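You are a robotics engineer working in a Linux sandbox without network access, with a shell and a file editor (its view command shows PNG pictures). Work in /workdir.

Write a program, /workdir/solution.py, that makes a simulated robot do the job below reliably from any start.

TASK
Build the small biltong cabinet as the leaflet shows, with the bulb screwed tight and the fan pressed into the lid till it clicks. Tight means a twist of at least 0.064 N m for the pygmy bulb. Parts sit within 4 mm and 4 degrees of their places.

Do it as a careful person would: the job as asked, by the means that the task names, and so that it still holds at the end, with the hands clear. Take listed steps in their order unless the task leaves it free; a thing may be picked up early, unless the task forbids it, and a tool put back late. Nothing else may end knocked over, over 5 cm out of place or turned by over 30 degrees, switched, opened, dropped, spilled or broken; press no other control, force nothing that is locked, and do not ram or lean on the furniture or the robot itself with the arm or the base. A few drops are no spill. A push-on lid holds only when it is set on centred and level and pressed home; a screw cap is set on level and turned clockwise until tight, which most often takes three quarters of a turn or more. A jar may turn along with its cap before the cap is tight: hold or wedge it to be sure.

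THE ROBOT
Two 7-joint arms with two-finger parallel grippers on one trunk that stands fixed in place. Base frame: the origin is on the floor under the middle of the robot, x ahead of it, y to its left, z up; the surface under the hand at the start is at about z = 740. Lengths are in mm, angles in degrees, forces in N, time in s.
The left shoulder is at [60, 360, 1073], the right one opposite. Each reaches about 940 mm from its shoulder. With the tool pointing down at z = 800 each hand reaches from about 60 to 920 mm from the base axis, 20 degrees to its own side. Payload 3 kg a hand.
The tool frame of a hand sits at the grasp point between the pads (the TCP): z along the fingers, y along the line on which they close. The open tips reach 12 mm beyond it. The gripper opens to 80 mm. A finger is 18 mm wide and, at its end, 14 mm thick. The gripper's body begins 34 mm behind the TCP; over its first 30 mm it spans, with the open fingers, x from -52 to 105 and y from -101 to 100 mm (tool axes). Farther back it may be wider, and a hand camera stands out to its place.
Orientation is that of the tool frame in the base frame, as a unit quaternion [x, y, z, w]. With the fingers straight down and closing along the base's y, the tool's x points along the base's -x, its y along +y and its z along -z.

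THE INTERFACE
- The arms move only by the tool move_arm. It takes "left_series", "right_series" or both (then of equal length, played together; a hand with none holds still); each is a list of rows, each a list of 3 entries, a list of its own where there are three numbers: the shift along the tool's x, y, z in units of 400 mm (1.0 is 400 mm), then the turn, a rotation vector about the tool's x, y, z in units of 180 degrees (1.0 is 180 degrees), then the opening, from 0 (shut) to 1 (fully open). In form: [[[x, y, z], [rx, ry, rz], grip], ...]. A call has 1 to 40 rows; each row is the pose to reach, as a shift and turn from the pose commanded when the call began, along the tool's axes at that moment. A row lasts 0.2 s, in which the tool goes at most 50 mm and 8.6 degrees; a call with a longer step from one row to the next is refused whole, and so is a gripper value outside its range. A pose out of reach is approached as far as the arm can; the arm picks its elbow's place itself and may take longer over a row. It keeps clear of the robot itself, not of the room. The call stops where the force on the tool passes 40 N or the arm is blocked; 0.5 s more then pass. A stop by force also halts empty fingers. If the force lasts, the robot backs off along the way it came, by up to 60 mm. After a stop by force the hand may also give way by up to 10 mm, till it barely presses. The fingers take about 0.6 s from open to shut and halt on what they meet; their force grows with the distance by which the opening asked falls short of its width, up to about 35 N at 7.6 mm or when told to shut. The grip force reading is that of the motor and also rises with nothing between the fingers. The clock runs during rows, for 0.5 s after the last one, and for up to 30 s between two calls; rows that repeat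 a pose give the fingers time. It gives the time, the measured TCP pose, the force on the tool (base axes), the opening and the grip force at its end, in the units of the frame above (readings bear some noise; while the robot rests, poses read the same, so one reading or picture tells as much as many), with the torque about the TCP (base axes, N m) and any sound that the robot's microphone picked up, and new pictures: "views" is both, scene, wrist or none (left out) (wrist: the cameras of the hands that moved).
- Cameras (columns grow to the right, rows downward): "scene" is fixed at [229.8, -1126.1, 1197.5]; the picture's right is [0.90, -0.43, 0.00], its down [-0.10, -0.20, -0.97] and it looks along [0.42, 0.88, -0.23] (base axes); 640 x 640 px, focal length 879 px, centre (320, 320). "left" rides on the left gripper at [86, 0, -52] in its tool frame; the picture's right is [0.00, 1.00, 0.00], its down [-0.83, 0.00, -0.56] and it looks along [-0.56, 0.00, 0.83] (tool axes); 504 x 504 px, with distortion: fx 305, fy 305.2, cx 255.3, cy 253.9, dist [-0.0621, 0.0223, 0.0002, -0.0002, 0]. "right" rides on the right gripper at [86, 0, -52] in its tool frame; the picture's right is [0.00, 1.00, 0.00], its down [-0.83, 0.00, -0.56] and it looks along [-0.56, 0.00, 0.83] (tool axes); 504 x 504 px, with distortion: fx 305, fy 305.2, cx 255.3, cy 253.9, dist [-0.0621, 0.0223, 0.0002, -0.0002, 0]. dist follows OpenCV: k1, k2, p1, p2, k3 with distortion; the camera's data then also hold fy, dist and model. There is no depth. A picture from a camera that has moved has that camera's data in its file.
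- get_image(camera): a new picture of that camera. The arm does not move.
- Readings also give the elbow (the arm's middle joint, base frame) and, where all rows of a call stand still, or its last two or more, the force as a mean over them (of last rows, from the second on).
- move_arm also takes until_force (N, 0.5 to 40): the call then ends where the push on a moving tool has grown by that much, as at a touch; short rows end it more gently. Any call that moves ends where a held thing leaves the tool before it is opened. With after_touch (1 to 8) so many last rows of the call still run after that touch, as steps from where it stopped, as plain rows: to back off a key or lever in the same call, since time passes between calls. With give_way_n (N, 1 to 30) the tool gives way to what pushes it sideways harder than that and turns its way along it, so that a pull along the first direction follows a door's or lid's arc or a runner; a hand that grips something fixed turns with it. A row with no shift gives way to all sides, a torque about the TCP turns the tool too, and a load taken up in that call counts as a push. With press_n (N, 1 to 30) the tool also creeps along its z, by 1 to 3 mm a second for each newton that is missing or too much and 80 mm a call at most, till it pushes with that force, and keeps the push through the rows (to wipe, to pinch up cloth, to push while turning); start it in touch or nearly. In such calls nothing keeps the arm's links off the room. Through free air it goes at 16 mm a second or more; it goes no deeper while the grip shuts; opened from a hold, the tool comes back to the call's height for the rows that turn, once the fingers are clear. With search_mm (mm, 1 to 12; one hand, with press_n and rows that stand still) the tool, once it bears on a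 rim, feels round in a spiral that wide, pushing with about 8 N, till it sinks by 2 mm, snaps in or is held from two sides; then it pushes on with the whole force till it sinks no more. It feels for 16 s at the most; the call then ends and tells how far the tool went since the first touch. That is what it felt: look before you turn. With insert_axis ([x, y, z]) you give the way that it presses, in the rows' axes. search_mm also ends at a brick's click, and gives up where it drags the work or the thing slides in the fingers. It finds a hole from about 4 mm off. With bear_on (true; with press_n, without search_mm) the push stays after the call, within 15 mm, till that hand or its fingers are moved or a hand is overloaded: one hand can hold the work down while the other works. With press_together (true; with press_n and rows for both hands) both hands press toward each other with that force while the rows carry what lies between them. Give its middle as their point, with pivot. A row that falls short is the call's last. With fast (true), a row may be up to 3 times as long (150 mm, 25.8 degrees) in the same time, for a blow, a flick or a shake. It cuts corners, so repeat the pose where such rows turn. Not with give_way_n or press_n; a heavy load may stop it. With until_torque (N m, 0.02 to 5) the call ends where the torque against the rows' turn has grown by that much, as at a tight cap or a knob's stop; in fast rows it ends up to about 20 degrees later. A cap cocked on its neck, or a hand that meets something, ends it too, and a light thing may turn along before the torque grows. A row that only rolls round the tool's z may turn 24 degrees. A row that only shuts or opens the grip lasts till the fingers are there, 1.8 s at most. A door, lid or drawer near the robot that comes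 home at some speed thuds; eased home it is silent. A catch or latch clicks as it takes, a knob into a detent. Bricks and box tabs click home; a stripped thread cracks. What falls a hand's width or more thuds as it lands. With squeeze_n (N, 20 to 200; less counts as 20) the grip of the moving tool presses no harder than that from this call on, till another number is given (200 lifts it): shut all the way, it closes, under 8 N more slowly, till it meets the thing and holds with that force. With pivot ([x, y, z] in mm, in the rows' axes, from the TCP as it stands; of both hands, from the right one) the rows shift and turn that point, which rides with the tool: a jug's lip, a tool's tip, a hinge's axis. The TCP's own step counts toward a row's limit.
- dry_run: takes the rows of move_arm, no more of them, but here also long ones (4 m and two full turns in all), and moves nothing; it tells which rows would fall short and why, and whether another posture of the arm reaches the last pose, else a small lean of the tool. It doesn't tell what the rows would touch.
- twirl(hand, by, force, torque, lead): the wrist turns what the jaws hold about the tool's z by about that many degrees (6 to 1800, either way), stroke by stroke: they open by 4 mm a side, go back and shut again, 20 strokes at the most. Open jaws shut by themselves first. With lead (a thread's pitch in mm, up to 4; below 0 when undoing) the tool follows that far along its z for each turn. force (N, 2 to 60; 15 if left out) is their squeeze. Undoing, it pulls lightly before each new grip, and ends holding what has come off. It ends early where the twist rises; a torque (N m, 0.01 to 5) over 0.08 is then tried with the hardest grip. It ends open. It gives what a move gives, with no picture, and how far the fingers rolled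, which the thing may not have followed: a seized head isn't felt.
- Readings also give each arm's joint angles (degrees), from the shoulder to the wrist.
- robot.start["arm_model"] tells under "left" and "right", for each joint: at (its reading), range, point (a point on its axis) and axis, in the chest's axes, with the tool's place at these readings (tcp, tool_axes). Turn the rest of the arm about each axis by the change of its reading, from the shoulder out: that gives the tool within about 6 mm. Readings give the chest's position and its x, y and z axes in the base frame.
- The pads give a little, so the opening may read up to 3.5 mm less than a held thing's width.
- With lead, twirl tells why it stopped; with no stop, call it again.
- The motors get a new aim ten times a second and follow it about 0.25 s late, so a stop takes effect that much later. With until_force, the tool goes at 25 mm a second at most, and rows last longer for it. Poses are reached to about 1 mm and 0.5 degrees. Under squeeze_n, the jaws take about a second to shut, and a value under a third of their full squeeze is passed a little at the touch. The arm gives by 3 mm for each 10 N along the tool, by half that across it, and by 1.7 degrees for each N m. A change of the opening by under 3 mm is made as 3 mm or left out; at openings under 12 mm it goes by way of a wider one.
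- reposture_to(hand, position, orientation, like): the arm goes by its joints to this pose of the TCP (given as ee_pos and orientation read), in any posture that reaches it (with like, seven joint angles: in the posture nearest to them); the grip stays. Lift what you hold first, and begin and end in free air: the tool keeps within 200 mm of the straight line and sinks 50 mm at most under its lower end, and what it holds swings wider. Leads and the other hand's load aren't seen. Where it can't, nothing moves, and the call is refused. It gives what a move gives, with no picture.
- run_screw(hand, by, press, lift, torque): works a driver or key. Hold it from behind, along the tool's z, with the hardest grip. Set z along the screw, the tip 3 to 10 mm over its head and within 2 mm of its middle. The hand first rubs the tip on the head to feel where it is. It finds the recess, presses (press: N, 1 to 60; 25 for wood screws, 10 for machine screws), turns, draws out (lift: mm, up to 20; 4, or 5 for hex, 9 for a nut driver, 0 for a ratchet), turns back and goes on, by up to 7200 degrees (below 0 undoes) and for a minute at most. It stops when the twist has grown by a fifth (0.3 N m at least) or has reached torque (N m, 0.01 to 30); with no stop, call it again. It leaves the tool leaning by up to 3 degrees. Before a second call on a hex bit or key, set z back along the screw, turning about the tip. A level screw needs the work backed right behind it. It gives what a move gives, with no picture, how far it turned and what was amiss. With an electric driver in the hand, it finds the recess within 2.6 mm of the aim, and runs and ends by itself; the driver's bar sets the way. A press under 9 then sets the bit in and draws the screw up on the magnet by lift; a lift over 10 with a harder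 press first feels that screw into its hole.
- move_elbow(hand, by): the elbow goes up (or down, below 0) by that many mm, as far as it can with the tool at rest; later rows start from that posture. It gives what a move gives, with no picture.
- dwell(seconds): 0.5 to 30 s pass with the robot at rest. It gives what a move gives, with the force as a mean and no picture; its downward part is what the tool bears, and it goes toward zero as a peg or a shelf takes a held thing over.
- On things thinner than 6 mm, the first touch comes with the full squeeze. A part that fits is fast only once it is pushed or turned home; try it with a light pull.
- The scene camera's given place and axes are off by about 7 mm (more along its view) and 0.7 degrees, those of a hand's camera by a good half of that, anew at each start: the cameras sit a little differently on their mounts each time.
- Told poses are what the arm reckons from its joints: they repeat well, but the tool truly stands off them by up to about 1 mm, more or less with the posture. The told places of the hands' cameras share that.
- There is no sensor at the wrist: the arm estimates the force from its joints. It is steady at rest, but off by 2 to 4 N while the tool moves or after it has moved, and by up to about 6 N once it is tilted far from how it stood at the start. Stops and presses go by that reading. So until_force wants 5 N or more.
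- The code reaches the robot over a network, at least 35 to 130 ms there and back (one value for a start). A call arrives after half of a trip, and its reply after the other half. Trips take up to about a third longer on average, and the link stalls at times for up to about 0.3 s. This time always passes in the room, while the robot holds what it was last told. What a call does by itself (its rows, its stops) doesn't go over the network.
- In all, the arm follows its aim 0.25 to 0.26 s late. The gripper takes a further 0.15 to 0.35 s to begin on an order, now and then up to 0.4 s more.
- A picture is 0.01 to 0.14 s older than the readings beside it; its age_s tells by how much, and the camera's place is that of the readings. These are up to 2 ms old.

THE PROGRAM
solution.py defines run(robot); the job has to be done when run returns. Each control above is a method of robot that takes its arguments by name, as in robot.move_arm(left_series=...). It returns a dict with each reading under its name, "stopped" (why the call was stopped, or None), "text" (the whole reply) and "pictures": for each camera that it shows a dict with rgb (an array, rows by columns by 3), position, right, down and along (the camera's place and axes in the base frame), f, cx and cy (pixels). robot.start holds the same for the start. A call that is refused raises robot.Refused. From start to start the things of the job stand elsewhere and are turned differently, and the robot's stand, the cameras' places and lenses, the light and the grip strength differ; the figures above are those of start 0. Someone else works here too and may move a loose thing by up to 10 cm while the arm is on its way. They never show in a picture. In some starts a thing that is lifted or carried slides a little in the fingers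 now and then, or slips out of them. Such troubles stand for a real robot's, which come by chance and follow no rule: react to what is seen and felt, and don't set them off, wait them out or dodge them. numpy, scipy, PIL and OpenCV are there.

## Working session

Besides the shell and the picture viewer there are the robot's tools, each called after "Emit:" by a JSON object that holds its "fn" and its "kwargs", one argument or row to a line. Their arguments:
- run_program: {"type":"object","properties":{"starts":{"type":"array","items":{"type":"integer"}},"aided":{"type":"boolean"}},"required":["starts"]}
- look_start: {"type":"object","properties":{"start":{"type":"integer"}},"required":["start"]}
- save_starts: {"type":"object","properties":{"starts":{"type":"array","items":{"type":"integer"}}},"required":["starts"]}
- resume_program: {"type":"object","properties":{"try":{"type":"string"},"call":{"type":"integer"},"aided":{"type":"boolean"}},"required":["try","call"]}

Start 0 reads:
t: 0.0
left_ee_pos: [297.1, 705.8, 1064.0]
left_orientation: [0.0, 1.0, 0.0, -0.001]
left_ft_force: [0.1, -0.1, 0.1]
left_ft_torque: [0.03, 0.01, 0.0]
left_gripper_width: 79.9
left_finger_force: 0.0
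left_joint angles: [-51.0, -21.8, -4.2, 142.6, -2.0, 59.3, -54.0]
left_elbow: [30.0, 332.0, 1396.9]
right_ee_pos: [520.1, -120.6, 1056.2]
right_orientation: [-0.001, 1.0, 0.0, 0.0]
right_ft_force: [0.0, -0.1, 0.0]
right_ft_torque: [0.01, 0.0, 0.0]
right_gripper_width: 79.9
right_finger_force: 0.0
right_joint angles: [22.0, -4.0, 5.4, 125.6, 0.4, 58.4, 27.1]
right_elbow: [113.1, -330.0, 1394.0]
chest position: [-0.0, -0.1, 1073.1]
chest axes: [[1.0, 0.0, 0.0], [0.0, 1.0, 0.0], [0.0, 0.0, 1.0]]
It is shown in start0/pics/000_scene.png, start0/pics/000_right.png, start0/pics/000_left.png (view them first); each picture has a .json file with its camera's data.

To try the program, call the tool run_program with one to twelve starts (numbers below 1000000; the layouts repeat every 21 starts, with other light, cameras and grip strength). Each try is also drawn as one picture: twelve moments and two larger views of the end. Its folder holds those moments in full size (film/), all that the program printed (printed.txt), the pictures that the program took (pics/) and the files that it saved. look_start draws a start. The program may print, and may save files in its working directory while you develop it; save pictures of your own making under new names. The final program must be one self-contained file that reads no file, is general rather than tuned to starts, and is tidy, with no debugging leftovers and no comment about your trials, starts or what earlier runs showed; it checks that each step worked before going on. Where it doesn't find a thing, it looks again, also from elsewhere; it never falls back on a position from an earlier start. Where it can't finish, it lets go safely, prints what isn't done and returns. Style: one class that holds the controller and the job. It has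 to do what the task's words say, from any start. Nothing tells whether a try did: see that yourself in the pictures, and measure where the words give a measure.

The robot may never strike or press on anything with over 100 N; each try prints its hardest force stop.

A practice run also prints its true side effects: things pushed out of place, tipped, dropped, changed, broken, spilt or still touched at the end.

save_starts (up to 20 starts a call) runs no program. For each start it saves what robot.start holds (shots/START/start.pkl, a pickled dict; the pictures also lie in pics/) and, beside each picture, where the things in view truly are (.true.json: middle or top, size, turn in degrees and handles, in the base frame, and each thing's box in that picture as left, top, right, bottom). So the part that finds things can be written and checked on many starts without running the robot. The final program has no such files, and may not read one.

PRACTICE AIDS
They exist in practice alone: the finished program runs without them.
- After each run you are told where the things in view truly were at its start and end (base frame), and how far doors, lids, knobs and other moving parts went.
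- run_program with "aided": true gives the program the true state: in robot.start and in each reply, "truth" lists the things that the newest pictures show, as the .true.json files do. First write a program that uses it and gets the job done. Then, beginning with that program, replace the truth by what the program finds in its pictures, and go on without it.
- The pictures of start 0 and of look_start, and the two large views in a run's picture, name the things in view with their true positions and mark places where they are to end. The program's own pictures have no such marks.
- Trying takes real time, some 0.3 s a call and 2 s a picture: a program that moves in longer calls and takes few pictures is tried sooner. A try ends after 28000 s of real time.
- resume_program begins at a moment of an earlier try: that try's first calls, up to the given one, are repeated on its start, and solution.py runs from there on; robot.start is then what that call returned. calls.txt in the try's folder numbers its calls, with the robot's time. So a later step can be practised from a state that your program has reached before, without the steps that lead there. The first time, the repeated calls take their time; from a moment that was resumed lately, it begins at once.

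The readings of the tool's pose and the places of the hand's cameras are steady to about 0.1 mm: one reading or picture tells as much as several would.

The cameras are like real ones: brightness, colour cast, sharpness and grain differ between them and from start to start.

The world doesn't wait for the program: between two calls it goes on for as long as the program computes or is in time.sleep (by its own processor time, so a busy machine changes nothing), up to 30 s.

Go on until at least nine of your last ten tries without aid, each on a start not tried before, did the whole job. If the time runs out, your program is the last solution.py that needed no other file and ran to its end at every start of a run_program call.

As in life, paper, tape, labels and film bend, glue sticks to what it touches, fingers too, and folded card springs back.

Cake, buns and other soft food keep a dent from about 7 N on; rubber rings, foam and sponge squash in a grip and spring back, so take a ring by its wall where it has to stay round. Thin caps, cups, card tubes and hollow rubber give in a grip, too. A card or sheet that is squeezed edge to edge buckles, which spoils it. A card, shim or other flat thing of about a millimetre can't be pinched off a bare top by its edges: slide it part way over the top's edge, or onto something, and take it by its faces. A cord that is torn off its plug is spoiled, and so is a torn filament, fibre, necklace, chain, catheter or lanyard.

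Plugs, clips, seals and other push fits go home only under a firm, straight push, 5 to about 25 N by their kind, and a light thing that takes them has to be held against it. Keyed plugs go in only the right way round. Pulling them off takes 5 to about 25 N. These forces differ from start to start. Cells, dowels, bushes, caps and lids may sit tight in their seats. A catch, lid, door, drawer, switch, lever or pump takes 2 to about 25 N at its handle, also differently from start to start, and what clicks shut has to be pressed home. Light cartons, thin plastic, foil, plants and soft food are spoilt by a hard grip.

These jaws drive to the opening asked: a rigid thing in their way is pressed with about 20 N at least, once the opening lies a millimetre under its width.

```bash
cd /workdir; ls -laR . | head -50; cat start0/pics/*.json; nproc; free -g
```

```text
.:
total 16
drwxr-xr-x  4 agent agent 4096 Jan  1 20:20 .
drwxr-xr-x 22 root  root  4096 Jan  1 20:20 ..
drwxr-xr-x  2 agent agent 4096 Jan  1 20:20 pics
drwxr-xr-x  3 agent agent 4096 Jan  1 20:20 start0

./pics:
total 8
drwxr-xr-x 2 agent agent 4096 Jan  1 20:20 .
drwxr-xr-x 4 agent agent 4096 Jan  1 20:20 ..

./start0:
total 12
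drwxr-xr-x 3 agent agent 4096 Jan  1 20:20 .
drwxr-xr-x 4 agent agent 4096 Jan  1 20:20 ..
drwxr-xr-x 2 agent agent 4096 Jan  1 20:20 pics

./start0/pics:
total 1376
drwxr-xr-x 2 agent agent   4096 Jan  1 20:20 .
drwxr-xr-x 3 agent agent   4096 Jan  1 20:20 ..
-rw-r--r-- 1 agent agent    273 Jan  1  1970 000_left.json
-rw-r--r-- 1 agent agent 386599 Jan  1  1970 000_left.png
-rw-r--r-- 1 agent agent    275 Jan  1  1970 000_right.json
-rw-r--r-- 1 agent agent 381961 Jan  1  1970 000_right.png
-rw-r--r-- 1 agent agent    196 Jan  1  1970 000_scene.json
-rw-r--r-- 1 agent agent 613608 Jan  1  1970 000_scene.png
{"position": [210.8, 704.8, 1116.9], "right": [0.0016, 1.0, 0.0002], "down": [0.8288, -0.0014, 0.5595], "along": [0.5595, -0.0007, -0.8288], "f": 305.0, "cx": 255.3, "cy": 253.9, "fy": 305.2, "dist": [-0.0621, 0.0223, 0.0002, -0.0002, 0], "model": "radial", "age_s": 0.047}{"position": [433.6, -122.5, 1109.5], "right": [0.0007, 1.0, -0.0006], "down": [0.8273, -0.0002, 0.5618], "along": [0.5618, -0.0008, -0.8273], "f": 305.0, "cx": 255.3, "cy": 253.9, "fy": 305.2, "dist": [-0.0621, 0.0223, 0.0002, -0.0002, 0], "model": "radial", "age_s": 0.034}{"position": [229.8, -1126.1, 1197.5], "right": [0.9031, -0.4294, 0.0], "down": [-0.0975, -0.205, -0.9739], "along": [0.4182, 0.8796, -0.227], "f": 879.2, "cx": 320.0, "cy": 320.0, "age_s": 0.035}2
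               total        used        free      shared  buff/cache   available
Mem:               3           0           3           0           0           3
Swap:              0           0           0
```

View /workdir/start0/pics/000_scene.png

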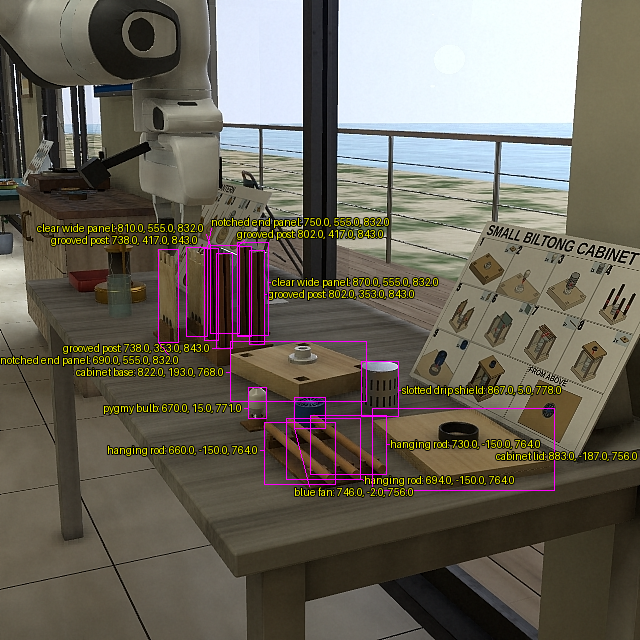

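View /workdir/start0/pics/000_right.png

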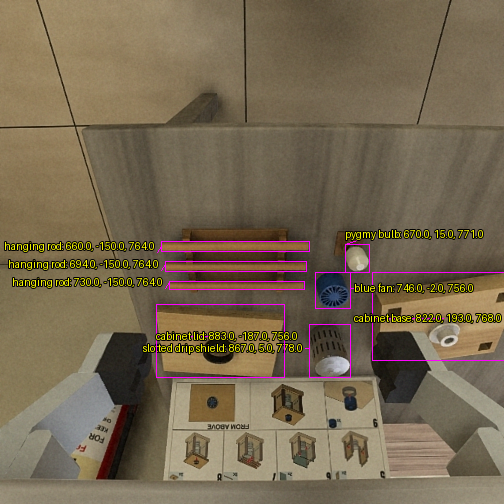

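View /workdir/start0/pics/000_left.png

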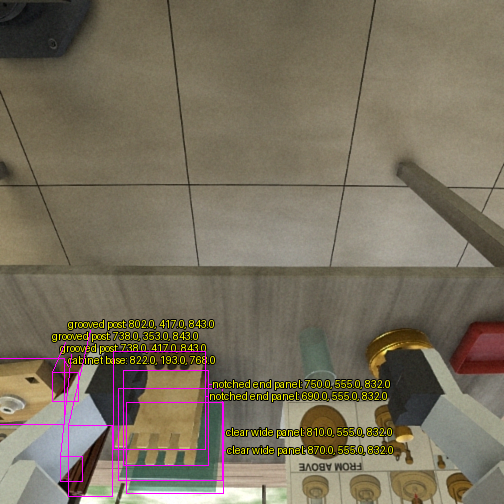

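Emit:
{"fn": "save_starts", "kwargs": {
  "starts": [0,1,2,3,4,5,6,7,8,9,10,11,12,13,14,15,16,17,18,19]
}}

```text
shots/0: start.pkl, pics/000_scene.true.json, pics/000_right.true.json, pics/000_left.true.json
shots/1: start.pkl, pics/000_scene.true.json, pics/000_right.true.json, pics/000_left.true.json
shots/2: start.pkl, pics/000_scene.true.json, pics/000_right.true.json, pics/000_left.true.json
shots/3: start.pkl, pics/000_scene.true.json, pics/000_right.true.json, pics/000_left.true.json
shots/4: start.pkl, pics/000_scene.true.json, pics/000_right.true.json, pics/000_left.true.json
shots/5: start.pkl, pics/000_scene.true.json, pics/000_right.true.json, pics/000_left.true.json
shots/6: start.pkl, pics/000_scene.true.json, pics/000_right.true.json, pics/000_left.true.json
shots/7: start.pkl, pics/000_scene.true.json, pics/000_right.true.json, pics/000_left.true.json
shots/8: start.pkl, pics/000_scene.true.json, pics/000_right.true.json, pics/000_left.true.json
shots/9: start.pkl, pics/000_scene.true.json, pics/000_right.true.json, pics/000_left.true.json
shots/10: start.pkl, pics/000_scene.true.json, pics/000_right.true.json, pics/000_left.true.json
shots/11: start.pkl, pics/000_scene.true.json, pics/000_right.true.json, pics/000_left.true.json
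shots/12: start.pkl, pics/000_scene.true.json, pics/000_right.true.json, pics/000_left.true.json
shots/13: start.pkl, pics/000_scene.true.json, pics/000_right.true.json, pics/000_left.true.json
shots/14: start.pkl, pics/000_scene.true.json, pics/000_right.true.json, pics/000_left.true.json
shots/15: start.pkl, pics/000_scene.true.json, pics/000_right.true.json, pics/000_left.true.json
shots/16: start.pkl, pics/000_scene.true.json, pics/000_right.true.json, pics/000_left.true.json
shots/17: start.pkl, pics/000_scene.true.json, pics/000_right.true.json, pics/000_left.true.json
shots/18: start.pkl, pics/000_scene.true.json, pics/000_right.true.json, pics/000_left.true.json
shots/19: start.pkl, pics/000_scene.true.json, pics/000_right.true.json, pics/000_left.true.json
```

```bash
cd /workdir; ls -R shots/0; cat shots/0/pics/*.true.json; python3 -c "
import pickle
s=pickle.load(open('shots/0/start.pkl','rb'))
for k,v in s.items():
    if k!='pictures': print(k, v)
for k,v in s['pictures'].items():
    print(k, {a:(b if a!='rgb' else b.shape) for a,b in v.items()})
"
```

```text
shots/0:
pics
start.pkl

shots/0/pics:
000_left.json
000_left.png
000_left.true.json
000_right.json
000_right.png
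000_right.true.json
000_scene.json
000_scene.png
000_scene.true.json
{"time_s": 0.0, "things": [{"name": "cabinet base", "centre": [822.0, 193.0, 768.0], "size": [212.0, 162.0, 57.0], "yaw": -79.0, "tilt": 0, "foot_top_z": [740.0, 797.0], "box": [-3, 358, 64, 424]}, {"name": "grooved post", "centre": [738.0, 417.0, 843.0], "size": [20.0, 20.0, 195.0], "yaw": -90.0, "tilt": 0, "foot_top_z": [746.0, 941.0], "box": [60, 456, 82, 481]}, {"name": "grooved post", "centre": [738.0, 353.0, 843.0], "size": [20.0, 20.0, 195.0], "yaw": -90.0, "tilt": 0, "foot_top_z": [746.0, 941.0], "box": [52, 372, 78, 401]}, {"name": "grooved post", "centre": [802.0, 417.0, 843.0], "size": [20.0, 20.0, 195.0], "yaw": -90.0, "tilt": 0, "foot_top_z": [746.0, 941.0], "box": [68, 425, 112, 496]}, {"name": "grooved post", "centre": [802.0, 353.0, 843.0], "size": [20.0, 20.0, 195.0], "yaw": -90.0, "tilt": 0, "foot_top_z": [746.0, 941.0]}, {"name": "clear wide panel", "centre": [810.0, 555.0, 832.0], "size": [160.0, 4.0, 168.0], "yaw": -90.0, "tilt": 0, "foot_top_z": [748.0, 916.0], "box": [118, 388, 222, 480]}, {"name": "notched end panel", "centre": [690.0, 555.0, 832.0], "size": [110.0, 4.0, 168.0], "yaw": -90.0, "tilt": 0, "foot_top_z": [748.0, 916.0], "box": [113, 351, 205, 449]}, {"name": "clear wide panel", "centre": [870.0, 555.0, 832.0], "size": [160.0, 4.0, 168.0], "yaw": -90.0, "tilt": 0, "foot_top_z": [748.0, 916.0], "box": [126, 402, 223, 493]}, {"name": "notched end panel", "centre": [750.0, 555.0, 832.0], "size": [110.0, 4.0, 168.0], "yaw": -90.0, "tilt": 0, "foot_top_z": [748.0, 916.0], "box": [123, 370, 208, 465]}, {"name": "hanging rod", "centre": [660.0, -150.0, 764.0], "size": [200.0, 12.0, 12.0], "yaw": -90.0, "tilt": 9, "foot_top_z": [757.0, 771.0]}, {"name": "hanging rod", "centre":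 [694.0, -150.0, 764.0], "size": [200.0, 12.0, 12.0], "yaw": -90.0, "tilt": 9, "foot_top_z": [757.0, 771.0]}, {"name": "hanging rod", "centre": [730.0, -150.0, 764.0], "size": [200.0, 12.0, 12.0], "yaw": -90.0, "tilt": 9, "foot_top_z": [757.0, 771.0]}, {"name": "slotted drip shield", "centre": [867.0, 5.0, 778.0], "size": [56.0, 56.0, 77.0], "yaw": -105.0, "tilt": 0, "foot_top_z": [740.0, 817.0]}, {"name": "cabinet lid", "centre": [883.0, -187.0, 756.0], "size": [212.0, 162.0, 32.0], "yaw": -95.0, "tilt": 0, "foot_top_z": [740.0, 772.0]}, {"name": "pygmy bulb", "centre": [670.0, 15.0, 771.0], "size": [27.0, 27.0, 55.0], "yaw": -90.0, "tilt": 0, "foot_top_z": [744.0, 799.0]}, {"name": "blue fan", "centre": [746.0, -2.0, 756.0], "size": [46.0, 46.0, 32.0], "yaw": -81.0, "tilt": 0, "foot_top_z": [740.0, 772.0]}]}{"time_s": 0.0, "things": [{"name": "cabinet base", "centre": [822.0, 193.0, 768.0], "size": [212.0, 162.0, 57.0], "yaw": -79.0, "tilt": 0, "foot_top_z": [740.0, 797.0], "box": [372, 272, 514, 360]}, {"name": "grooved post", "centre": [738.0, 417.0, 843.0], "size": [20.0, 20.0, 195.0], "yaw": -90.0, "tilt": 0, "foot_top_z": [746.0, 941.0]}, {"name": "grooved post", "centre": [738.0, 353.0, 843.0], "size": [20.0, 20.0, 195.0], "yaw": -90.0, "tilt": 0, "foot_top_z": [746.0, 941.0]}, {"name": "grooved post", "centre": [802.0, 417.0, 843.0], "size": [20.0, 20.0, 195.0], "yaw": -90.0, "tilt": 0, "foot_top_z": [746.0, 941.0]}, {"name": "grooved post", "centre": [802.0, 353.0, 843.0], "size": [20.0, 20.0, 195.0], "yaw": -90.0, "tilt": 0, "foot_top_z": [746.0, 941.0]}, {"name": "clear wide panel", "centre": [810.0, 555.0, 832.0], "size": [160.0, 4.0, 168.0], "yaw": -90.0, "tilt": 0, "foot_top_z": [748.0, 916.0]}, {"name": "notched end panel", "centre": [690.0, 555.0, 832.0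], "size": [110.0, 4.0, 168.0], "yaw": -90.0, "tilt": 0, "foot_top_z": [748.0, 916.0]}, {"name": "clear wide panel", "centre": [870.0, 555.0, 832.0], "size": [160.0, 4.0, 168.0], "yaw": -90.0, "tilt": 0, "foot_top_z": [748.0, 916.0]}, {"name": "notched end panel", "centre": [750.0, 555.0, 832.0], "size": [110.0, 4.0, 168.0], "yaw": -90.0, "tilt": 0, "foot_top_z": [748.0, 916.0]}, {"name": "hanging rod", "centre": [660.0, -150.0, 764.0], "size": [200.0, 12.0, 12.0], "yaw": -90.0, "tilt": 9, "foot_top_z": [757.0, 771.0], "box": [161, 241, 309, 251]}, {"name": "hanging rod", "centre": [694.0, -150.0, 764.0], "size": [200.0, 12.0, 12.0], "yaw": -90.0, "tilt": 9, "foot_top_z": [757.0, 771.0], "box": [165, 261, 306, 271]}, {"name": "hanging rod", "centre": [730.0, -150.0, 764.0], "size": [200.0, 12.0, 12.0], "yaw": -90.0, "tilt": 9, "foot_top_z": [757.0, 771.0], "box": [169, 281, 304, 289]}, {"name": "slotted drip shield", "centre": [867.0, 5.0, 778.0], "size": [56.0, 56.0, 77.0], "yaw": -105.0, "tilt": 0, "foot_top_z": [740.0, 817.0], "box": [309, 324, 350, 377]}, {"name": "cabinet lid", "centre": [883.0, -187.0, 756.0], "size": [212.0, 162.0, 32.0], "yaw": -95.0, "tilt": 0, "foot_top_z": [740.0, 772.0], "box": [156, 304, 284, 377]}, {"name": "pygmy bulb", "centre": [670.0, 15.0, 771.0], "size": [27.0, 27.0, 55.0], "yaw": -90.0, "tilt": 0, "foot_top_z": [744.0, 799.0], "box": [345, 244, 369, 272]}, {"name": "blue fan", "centre": [746.0, -2.0, 756.0], "size": [46.0, 46.0, 32.0], "yaw": -81.0, "tilt": 0, "foot_top_z": [740.0, 772.0], "box": [315, 272, 350, 308]}]}{"time_s": 0.0, "things": [{"name": "cabinet base", "centre": [822.0, 193.0, 768.0], "size": [212.0, 162.0, 57.0], "yaw": -79.0, "tilt": 0, "foot_top_z": [740.0, 797.0], "box": [230, 341, 366, 401]}, {"name": "grooved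 post", "centre": [738.0, 417.0, 843.0], "size": [20.0, 20.0, 195.0], "yaw": -90.0, "tilt": 0, "foot_top_z": [746.0, 941.0], "box": [204, 248, 218, 340]}, {"name": "grooved post", "centre": [738.0, 353.0, 843.0], "size": [20.0, 20.0, 195.0], "yaw": -90.0, "tilt": 0, "foot_top_z": [746.0, 941.0], "box": [216, 253, 232, 348]}, {"name": "grooved post", "centre": [802.0, 417.0, 843.0], "size": [20.0, 20.0, 195.0], "yaw": -90.0, "tilt": 0, "foot_top_z": [746.0, 941.0], "box": [237, 246, 251, 336]}, {"name": "grooved post", "centre": [802.0, 353.0, 843.0], "size": [20.0, 20.0, 195.0], "yaw": -90.0, "tilt": 0, "foot_top_z": [746.0, 941.0], "box": [249, 250, 264, 344]}, {"name": "clear wide panel", "centre": [810.0, 555.0, 832.0], "size": [160.0, 4.0, 168.0], "yaw": -90.0, "tilt": 0, "foot_top_z": [748.0, 916.0], "box": [210, 245, 239, 333]}, {"name": "notched end panel", "centre": [690.0, 555.0, 832.0], "size": [110.0, 4.0, 168.0], "yaw": -90.0, "tilt": 0, "foot_top_z": [748.0, 916.0], "box": [158, 249, 178, 342]}, {"name": "clear wide panel", "centre": [870.0, 555.0, 832.0], "size": [160.0, 4.0, 168.0], "yaw": -90.0, "tilt": 0, "foot_top_z": [748.0, 916.0], "box": [237, 242, 268, 335]}, {"name": "notched end panel", "centre": [750.0, 555.0, 832.0], "size": [110.0, 4.0, 168.0], "yaw": -90.0, "tilt": 0, "foot_top_z": [748.0, 916.0], "box": [186, 247, 207, 336]}, {"name": "hanging rod", "centre": [660.0, -150.0, 764.0], "size": [200.0, 12.0, 12.0], "yaw": -90.0, "tilt": 9, "foot_top_z": [757.0, 771.0], "box": [264, 422, 335, 484]}, {"name": "hanging rod", "centre": [694.0, -150.0, 764.0], "size": [200.0, 12.0, 12.0], "yaw": -90.0, "tilt": 9, "foot_top_z": [757.0, 771.0], "box": [286, 418, 360, 479]}, {"name": "hanging rod", "centre": [730.0, -150.0, 764.0], "size": [200.0, 12.0,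 12.0], "yaw": -90.0, "tilt": 9, "foot_top_z": [757.0, 771.0], "box": [310, 415, 386, 474]}, {"name": "slotted drip shield", "centre": [867.0, 5.0, 778.0], "size": [56.0, 56.0, 77.0], "yaw": -105.0, "tilt": 0, "foot_top_z": [740.0, 817.0], "box": [361, 361, 398, 416]}, {"name": "cabinet lid", "centre": [883.0, -187.0, 756.0], "size": [212.0, 162.0, 32.0], "yaw": -95.0, "tilt": 0, "foot_top_z": [740.0, 772.0], "box": [372, 408, 554, 490]}, {"name": "pygmy bulb", "centre": [670.0, 15.0, 771.0], "size": [27.0, 27.0, 55.0], "yaw": -90.0, "tilt": 0, "foot_top_z": [744.0, 799.0], "box": [248, 387, 266, 418]}, {"name": "blue fan", "centre": [746.0, -2.0, 756.0], "size": [46.0, 46.0, 32.0], "yaw": -81.0, "tilt": 0, "foot_top_z": [740.0, 772.0], "box": [294, 397, 325, 428]}]}stopped None
text t: 0.0
left_ee_pos: [297.1, 705.8, 1064.0]
left_orientation: [0.0, 1.0, 0.0, -0.001]
left_ft_force: [0.1, -0.1, 0.1]
left_ft_torque: [0.03, 0.01, 0.0]
left_gripper_width: 79.9
left_finger_force: 0.0
left_joint angles: [-51.0, -21.8, -4.2, 142.6, -2.0, 59.3, -54.0]
left_elbow: [30.0, 332.0, 1396.9]
right_ee_pos: [520.1, -120.6, 1056.2]
right_orientation: [-0.001, 1.0, 0.0, 0.0]
right_ft_force: [0.0, -0.1, 0.0]
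right_ft_torque: [0.01, 0.0, 0.0]
right_gripper_width: 79.9
right_finger_force: 0.0
right_joint angles: [22.0, -4.0, 5.4, 125.6, 0.4, 58.4, 27.1]
right_elbow: [113.1, -330.0, 1394.0]
chest position: [-0.0, -0.1, 1073.1]
chest axes: [[1.0, 0.0, 0.0], [0.0, 1.0, 0.0], [0.0, 0.0, 1.0]]
t 0.0
left_ee_pos [297.1, 705.8, 1064.0]
left_orientation [0.0, 1.0, 0.0, -0.001]
left_ft_force [0.1, -0.1, 0.1]
left_ft_torque [0.03, 0.01, 0.0]
left_gripper_width 79.9
left_finger_force 0.0
left_joint angles [-51.0, -21.8, -4.2, 142.6, -2.0, 59.3, -54.0]
left_elbow [30.0, 332.0, 1396.9]
right_ee_pos [520.1, -120.6, 1056.2]
right_orientation [-0.001, 1.0, 0.0, 0.0]
right_ft_force [0.0, -0.1, 0.0]
right_ft_torque [0.01, 0.0, 0.0]
right_gripper_width 79.9
right_finger_force 0.0
right_joint angles [22.0, -4.0, 5.4, 125.6, 0.4, 58.4, 27.1]
right_elbow [113.1, -330.0, 1394.0]
chest position [-0.0, -0.1, 1073.1]
chest axes [[1.0, 0.0, 0.0], [0.0, 1.0, 0.0], [0.0, 0.0, 1.0]]
arm_model {'left': {'at': [-51.05, -21.8, -4.23, 142.57, -1.96, 59.27, -53.95], 'range': [[-164.0, 164.0], [-99.0, 99.0], [-164.0, 164.0], [6.0, 174.0], [-164.0, 164.0], [-33.0, 179.0], [-209.0, 119.0]], 'point': [[60.0, 360.0, 0.0], [60.0, 360.0, 0.0], [-13.8, 268.7, 293.4], [29.5, 332.0, 324.0], [245.9, 634.6, 198.1], [245.9, 634.6, 198.1], [297.4, 705.8, 91.0]], 'axis': [[0.0, 0.0, -1.0], [-0.7776, 0.6287, 0.0], [0.2335, 0.2888, -0.9285], [-0.8185, 0.5738, -0.0274], [-0.5044, -0.6952, 0.5122], [-0.8086, 0.5883, 0.0021], [0.0025, -0.0001, 1.0]], 'slides': [False, False, False, False, False, False, False], 'tcp': [297.1, 705.8, -9.0], 'tool_axes': [[-1.0, -0.0002, 0.0025], [-0.0002, 1.0, 0.0001], [-0.0025, 0.0001, -1.0]]}, 'right': {'at': [21.98, -4.01, 5.42, 125.56, 0.42, 58.43, 27.11], 'range': [[-164.0, 164.0], [-99.0, 99.0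], [-164.0, 164.0], [6.0, 174.0], [-164.0, 164.0], [-33.0, 179.0], [-209.0, 119.0]], 'point': [[60.0, -360.0, 0.0], [60.0, -360.0, 0.0], [39.5, -368.3, 315.2], [112.6, -330.4, 321.0], [441.8, -160.8, 190.2], [441.8, -160.8, 190.2], [520.2, -120.7, 83.2]], 'axis': [[0.0, 0.0, 1.0], [-0.3743, 0.9273, 0.0], [-0.0648, -0.0261, 0.9976], [-0.4599, 0.8879, -0.0066], [0.7581, 0.3888, -0.5236], [-0.4565, 0.8897, -0.0003], [0.0002, -0.0003, -1.0]], 'slides': [False, False, False, False, False, False, False], 'tcp': [520.2, -120.7, -16.8], 'tool_axes': [[-1.0, -0.001, -0.0002], [-0.001, 1.0, -0.0003], [0.0002, -0.0003, -1.0]]}}
scene {'position': array([  229.8, -1126.1,  1197.5]), 'right': array([ 0.9031, -0.4294,  0.    ]), 'down': array([-0.0975, -0.205 , -0.9739]), 'along': array([ 0.4182,  0.8796, -0.227 ]), 'f': 879.2, 'cx': 320.0, 'cy': 320.0, 'age_s': 0.035, 'rgb': (640, 640, 3)}
right {'position': array([ 433.6, -122.5, 1109.5]), 'right': array([ 7.e-04,  1.e+00, -6.e-04]), 'down': array([ 8.273e-01, -2.000e-04,  5.618e-01]), 'along': array([ 5.618e-01, -8.000e-04, -8.273e-01]), 'f': 305.0, 'cx': 255.3, 'cy': 253.9, 'fy': 305.2, 'dist': array([-0.0621,  0.0223,  0.0002, -0.0002,  0.    ]), 'model': 'radial', 'age_s': 0.034, 'rgb': (504, 504, 3)}
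left {'position': array([ 210.8,  704.8, 1116.9]), 'right': array([1.6e-03, 1.0e+00, 2.0e-04]), 'down': array([ 0.8288, -0.0014,  0.5595]), 'along': array([ 5.595e-01, -7.000e-04, -8.288e-01]), 'f': 305.0, 'cx': 255.3, 'cy': 253.9, 'fy': 305.2, 'dist': array([-0.0621,  0.0223,  0.0002, -0.0002,  0.    ]), 'model': 'radial', 'age_s': 0.047, 'rgb': (504, 504, 3)}
```

```bash
cd /workdir; cat > tools_list.py <<'E'
import json,pickle,sys
import numpy as np
for s in range(20):
    t=json.load(open(f'shots/{s}/pics/000_scene.true.json'))['things']
    st=pickle.load(open(f'shots/{s}/start.pkl','rb'))
    print('---',s,'L',st['left_ee_pos'],'R',st['right_ee_pos'],'cam',st['pictures']['scene']['position'], st['chest position'])
    print('; '.join(f"{x['name'].split()[-2][:4]}{x['name'].split()[-1][:4]} {int(x['centre'][0])},{int(x['centre'][1])},{int(x['centre'][2])} y{int(x['yaw'])}" for x in t))
E
python3 tools_list.py
python3 -c "
import pickle,numpy as np,cv2
ims=[pickle.load(open(f'shots/{s}/start.pkl','rb'))['pictures']['scene']['rgb'] for s in range(12)]
m=np.vstack([np.hstack(ims[i*3:i*3+3]) for i in range(2)])
cv2.imwrite('/tmp/m0.png',m[:,:,::-1])
m=np.vstack([np.hstack(ims[6+i*3:6+i*3+3]) for i in range(2)])
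cv2.imwrite('/tmp/m1.png',m[:,:,::-1])
"
```

```text
--- 0 L [297.1, 705.8, 1064.0] R [520.1, -120.6, 1056.2] cam [  229.8 -1126.1  1197.5] [-0.0, -0.1, 1073.1]
cabibase 822,193,768 y-79; groopost 738,417,843 y-90; groopost 738,353,843 y-90; groopost 802,417,843 y-90; groopost 802,353,843 y-90; widepane 810,555,832 y-90; endpane 690,555,832 y-90; widepane 870,555,832 y-90; endpane 750,555,832 y-90; hangrod 660,-150,764 y-90; hangrod 694,-150,764 y-90; hangrod 730,-150,764 y-90; dripshie 867,5,778 y-105; cabilid 883,-187,756 y-95; pygmbulb 670,15,771 y-90; bluefan 746,-2,756 y-81
--- 1 L [284.7, 714.5, 1060.9] R [480.3, -70.6, 1028.2] cam [ 309.1 -758.6 1130.7] [-0.1, 0.1, 1073.0]
cabibase 742,207,768 y-97; groopost 738,417,843 y-90; groopost 738,353,843 y-90; groopost 802,417,843 y-90; groopost 802,353,843 y-90; widepane 810,555,832 y-90; endpane 690,555,832 y-90; widepane 870,555,832 y-90; endpane 750,555,832 y-90; hangrod 660,-150,764 y-90; hangrod 694,-150,764 y-90; hangrod 730,-150,764 y-90; dripshie 891,120,778 y-118; cabilid 848,-145,756 y-94; pygmbulb 670,15,771 y-90; bluefan 746,22,756 y-65
--- 2 L [493.8, 392.6, 1071.3] R [653.5, -48.4, 1076.9] cam [ 150.6 1315.6 1190.5] [0.1, -0.2, 1073.0]
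cabibase 754,204,768 y-95; groopost 738,417,843 y-90; groopost 738,353,843 y-90; groopost 802,417,843 y-90; groopost 802,353,843 y-90; widepane 810,555,832 y-90; endpane 690,555,832 y-90; widepane 870,555,832 y-90; endpane 750,555,832 y-90; hangrod 660,-150,764 y-90; hangrod 694,-150,764 y-90; hangrod 730,-150,764 y-90; dripshie 854,9,778 y-85; cabilid 857,-169,756 y-88; pygmbulb 670,15,771 y-90; bluefan 772,42,756 y-82
--- 3 L [295.5, 707.5, 1080.0] R [677.2, -158.0, 1066.0] cam [  131.3 -1035.2  1308.9] [0.1, -0.1, 1073.1]
cabibase 787,185,768 y-101; groopost 738,417,843 y-90; groopost 738,353,843 y-90; groopost 802,417,843 y-90; groopost 802,353,843 y-90; widepane 810,555,832 y-90; endpane 690,555,832 y-90; widepane 870,555,832 y-90; endpane 750,555,832 y-90; hangrod 660,-150,764 y-90; hangrod 694,-150,764 y-90; hangrod 730,-150,764 y-90; dripshie 837,5,778 y-95; cabilid 854,-158,756 y-88; pygmbulb 670,15,771 y-90; bluefan 741,17,756 y-95
--- 4 L [483.9, 414.6, 1052.3] R [504.2, -126.6, 1066.3] cam [ 227.5 1333.7 1269. ] [0.1, -0.2, 1073.0]
cabibase 764,183,768 y-87; groopost 738,417,843 y-90; groopost 738,353,843 y-90; groopost 802,417,843 y-90; groopost 802,353,843 y-90; widepane 810,555,832 y-90; endpane 690,555,832 y-90; widepane 870,555,832 y-90; endpane 750,555,832 y-90; hangrod 660,-150,764 y-90; hangrod 694,-150,764 y-90; hangrod 730,-150,764 y-90; dripshie 885,15,778 y-86; cabilid 856,-172,756 y-87; pygmbulb 670,15,771 y-90; bluefan 737,28,756 y-88
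--- 5 L [295.9, 707.3, 1006.7] R [554.9, -150.5, 1075.0] cam [ 554.  -761.9 1320.8] [-0.3, 0.0, 1073.0]
cabibase 821,187,768 y-102; groopost 738,417,843 y-90; groopost 738,353,843 y-90; groopost 802,417,843 y-90; groopost 802,353,843 y-90; widepane 810,555,832 y-90; endpane 690,555,832 y-90; widepane 870,555,832 y-90; endpane 750,555,832 y-90; hangrod 660,-150,764 y-90; hangrod 694,-150,764 y-90; hangrod 730,-150,764 y-90; dripshie 844,19,778 y-84; cabilid 863,-152,756 y-77; pygmbulb 670,15,771 y-90; bluefan 747,11,756 y-83
--- 6 L [301.8, 703.0, 1074.5] R [665.9, -116.2, 1069.6] cam [ 395.2 -810.7 1183.1] [-0.2, 0.0, 1072.9]
cabibase 794,180,768 y-97; groopost 738,417,843 y-90; groopost 738,353,843 y-90; groopost 802,417,843 y-90; groopost 802,353,843 y-90; widepane 810,555,832 y-90; endpane 690,555,832 y-90; widepane 870,555,832 y-90; endpane 750,555,832 y-90; hangrod 660,-150,764 y-90; hangrod 694,-150,764 y-90; hangrod 730,-150,764 y-90; dripshie 873,-29,778 y-75; cabilid 856,-198,756 y-92; pygmbulb 670,15,771 y-90; bluefan 789,-23,756 y-102
--- 7 L [507.5, 413.6, 1071.8] R [669.3, -112.7, 1105.1] cam [ 117.4 -918.2 1440.3] [-0.0, -0.1, 1073.1]
cabibase 812,190,768 y-77; groopost 738,417,843 y-90; groopost 738,353,843 y-90; groopost 802,417,843 y-90; groopost 802,353,843 y-90; widepane 810,555,832 y-90; endpane 690,555,832 y-90; widepane 870,555,832 y-90; endpane 750,555,832 y-90; hangrod 660,-150,764 y-90; hangrod 694,-150,764 y-90; hangrod 730,-150,764 y-90; dripshie 860,-17,778 y-98; cabilid 876,-179,756 y-90; pygmbulb 670,15,771 y-90; bluefan 645,109,756 y-68
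--- 8 L [296.8, 706.6, 1020.9] R [482.2, -52.3, 1030.1] cam [ 280.  1141.2 1287.8] [-0.2, 0.0, 1073.0]
cabibase 768,183,768 y-80; groopost 738,417,843 y-90; groopost 738,353,843 y-90; groopost 802,417,843 y-90; groopost 802,353,843 y-90; widepane 810,555,832 y-90; endpane 690,555,832 y-90; widepane 870,555,832 y-90; endpane 750,555,832 y-90; hangrod 660,-150,764 y-90; hangrod 694,-150,764 y-90; hangrod 730,-150,764 y-90; dripshie 868,5,778 y-112; cabilid 860,-155,756 y-90; pygmbulb 670,15,771 y-90; bluefan 772,9,756 y-83
--- 9 L [297.9, 705.7, 1029.5] R [532.3, -105.2, 1026.5] cam [ 400.9 1164.3 1310.2] [0.0, -0.0, 1073.0]
cabibase 734,173,768 y-93; groopost 738,417,843 y-90; groopost 738,353,843 y-90; groopost 802,417,843 y-90; groopost 802,353,843 y-90; widepane 810,555,832 y-90; endpane 690,555,832 y-90; widepane 870,555,832 y-90; endpane 750,555,832 y-90; hangrod 660,-150,764 y-90; hangrod 694,-150,764 y-90; hangrod 730,-150,764 y-90; dripshie 885,-17,778 y-73; cabilid 867,-204,756 y-89; pygmbulb 670,15,771 y-90; bluefan 790,21,756 y-83
--- 10 L [451.3, 391.6, 1034.0] R [480.1, -71.8, 1008.0] cam [ 285.6 -693.2 1176.2] [0.1, -0.2, 1073.0]
cabibase 807,194,768 y-67; groopost 738,417,843 y-90; groopost 738,353,843 y-90; groopost 802,417,843 y-90; groopost 802,353,843 y-90; widepane 810,555,832 y-90; endpane 690,555,832 y-90; widepane 870,555,832 y-90; endpane 750,555,832 y-90; hangrod 660,-150,764 y-90; hangrod 694,-150,764 y-90; hangrod 730,-150,764 y-90; dripshie 882,6,778 y-118; cabilid 852,-184,756 y-95; pygmbulb 670,15,771 y-90; bluefan 782,-12,756 y-105
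--- 11 L [294.8, 708.7, 1079.8] R [424.4, -569.4, 1083.8] cam [  451.4 -1018.1  1364.5] [-0.0, -0.1, 1073.0]
cabibase 755,180,768 y-83; groopost 738,417,843 y-90; groopost 738,353,843 y-90; groopost 802,417,843 y-90; groopost 802,353,843 y-90; widepane 810,555,832 y-90; endpane 690,555,832 y-90; widepane 870,555,832 y-90; endpane 750,555,832 y-90; hangrod 660,-150,764 y-90; hangrod 694,-150,764 y-90; hangrod 730,-150,764 y-90; dripshie 855,15,778 y-90; cabilid 874,-147,756 y-80; pygmbulb 670,15,771 y-90; bluefan 745,20,756 y-85
--- 12 L [289.9, 711.1, 1056.2] R [557.7, -141.9, 1012.5] cam [-487.5 2133.8 1555.5] [-0.0, -0.2, 1072.9]
cabibase 745,184,768 y-89; groopost 738,417,843 y-90; groopost 738,353,843 y-90; groopost 802,417,843 y-90; groopost 802,353,843 y-90; widepane 810,555,832 y-90; endpane 690,555,832 y-90; widepane 870,555,832 y-90; endpane 750,555,832 y-90; hangrod 660,-150,764 y-90; hangrod 694,-150,764 y-90; hangrod 730,-150,764 y-90; dripshie 908,104,778 y-97; cabilid 859,-187,756 y-85; pygmbulb 670,15,771 y-90; bluefan 745,-5,756 y-94
--- 13 L [559.3, 408.0, 1095.0] R [479.0, -77.7, 1055.4] cam [ 240.5 -655.2 1148.4] [0.0, -0.2, 1072.9]
cabibase 774,182,768 y-96; groopost 738,417,843 y-90; groopost 738,353,843 y-90; groopost 802,417,843 y-90; groopost 802,353,843 y-90; widepane 810,555,832 y-90; endpane 690,555,832 y-90; widepane 870,555,832 y-90; endpane 750,555,832 y-90; hangrod 660,-150,764 y-90; hangrod 694,-150,764 y-90; hangrod 730,-150,764 y-90; dripshie 850,17,778 y-88; cabilid 855,-148,756 y-86; pygmbulb 670,15,771 y-90; bluefan 757,22,756 y-90
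--- 14 L [542.7, 380.7, 1091.0] R [611.9, -167.8, 1066.0] cam [ 449.7 -765.1 1078.1] [0.1, -0.1, 1073.1]
cabibase 754,186,768 y-102; groopost 738,417,843 y-90; groopost 738,353,843 y-90; groopost 802,417,843 y-90; groopost 802,353,843 y-90; widepane 810,555,832 y-90; endpane 690,555,832 y-90; widepane 870,555,832 y-90; endpane 750,555,832 y-90; hangrod 660,-150,764 y-90; hangrod 694,-150,764 y-90; hangrod 730,-150,764 y-90; dripshie 847,-9,778 y-71; cabilid 868,-186,756 y-102; pygmbulb 670,15,771 y-90; bluefan 765,16,756 y-78
--- 15 L [290.5, 710.6, 1105.0] R [409.6, -30.7, 1088.1] cam [ 200.9 1132.2 1272.4] [-0.1, 0.0, 1072.9]
cabibase 796,172,768 y-89; groopost 738,417,843 y-90; groopost 738,353,843 y-90; groopost 802,417,843 y-90; groopost 802,353,843 y-90; widepane 810,555,832 y-90; endpane 690,555,832 y-90; widepane 870,555,832 y-90; endpane 750,555,832 y-90; hangrod 660,-150,764 y-90; hangrod 694,-150,764 y-90; hangrod 730,-150,764 y-90; dripshie 834,13,778 y-101; cabilid 849,-161,756 y-89; pygmbulb 670,15,771 y-90; bluefan 654,108,756 y-70
--- 16 L [410.0, 369.6, 1028.1] R [483.8, -38.9, 1013.9] cam [ 521.2 -747.8 1202.1] [-0.0, -0.1, 1073.1]
cabibase 811,188,768 y-69; groopost 738,417,843 y-90; groopost 738,353,843 y-90; groopost 802,417,843 y-90; groopost 802,353,843 y-90; widepane 810,555,832 y-90; endpane 690,555,832 y-90; widepane 870,555,832 y-90; endpane 750,555,832 y-90; hangrod 660,-150,764 y-90; hangrod 694,-150,764 y-90; hangrod 730,-150,764 y-90; dripshie 854,-2,778 y-73; cabilid 889,-180,756 y-89; pygmbulb 670,15,771 y-90; bluefan 641,77,756 y-55
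--- 17 L [298.9, 705.1, 1048.4] R [660.1, -171.4, 1085.8] cam [ 148.2 -703.1 1223.2] [-0.1, 0.0, 1073.1]
cabibase 804,187,768 y-106; groopost 738,417,843 y-90; groopost 738,353,843 y-90; groopost 802,417,843 y-90; groopost 802,353,843 y-90; widepane 810,555,832 y-90; endpane 690,555,832 y-90; widepane 870,555,832 y-90; endpane 750,555,832 y-90; hangrod 660,-150,764 y-90; hangrod 694,-150,764 y-90; hangrod 730,-150,764 y-90; dripshie 877,-25,778 y-94; cabilid 853,-198,756 y-96; pygmbulb 670,15,771 y-90; bluefan 753,11,756 y-120
--- 18 L [560.2, 394.6, 1101.9] R [408.0, -42.7, 1097.3] cam [ 392.8 -684.8 1320. ] [-0.0, 0.1, 1073.1]
cabibase 794,185,768 y-106; groopost 738,417,843 y-90; groopost 738,353,843 y-90; groopost 802,417,843 y-90; groopost 802,353,843 y-90; widepane 810,555,832 y-90; endpane 690,555,832 y-90; widepane 870,555,832 y-90; endpane 750,555,832 y-90; hangrod 660,-150,764 y-90; hangrod 694,-150,764 y-90; hangrod 730,-150,764 y-90; dripshie 837,-25,778 y-106; cabilid 846,-191,756 y-88; pygmbulb 670,15,771 y-90; bluefan 759,13,756 y-103
--- 19 L [512.7, 422.5, 1054.7] R [408.6, -37.4, 1112.3] cam [ 392.2 -639.9 1291.4] [-0.1, 0.1, 1073.0]
cabibase 773,202,768 y-99; groopost 738,417,843 y-90; groopost 738,353,843 y-90; groopost 802,417,843 y-90; groopost 802,353,843 y-90; widepane 810,555,832 y-90; endpane 690,555,832 y-90; widepane 870,555,832 y-90; endpane 750,555,832 y-90; hangrod 660,-150,764 y-90; hangrod 694,-150,764 y-90; hangrod 730,-150,764 y-90; dripshie 867,39,778 y-94; cabilid 843,-142,756 y-91; pygmbulb 670,15,771 y-90; bluefan 735,11,756 y-111
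```

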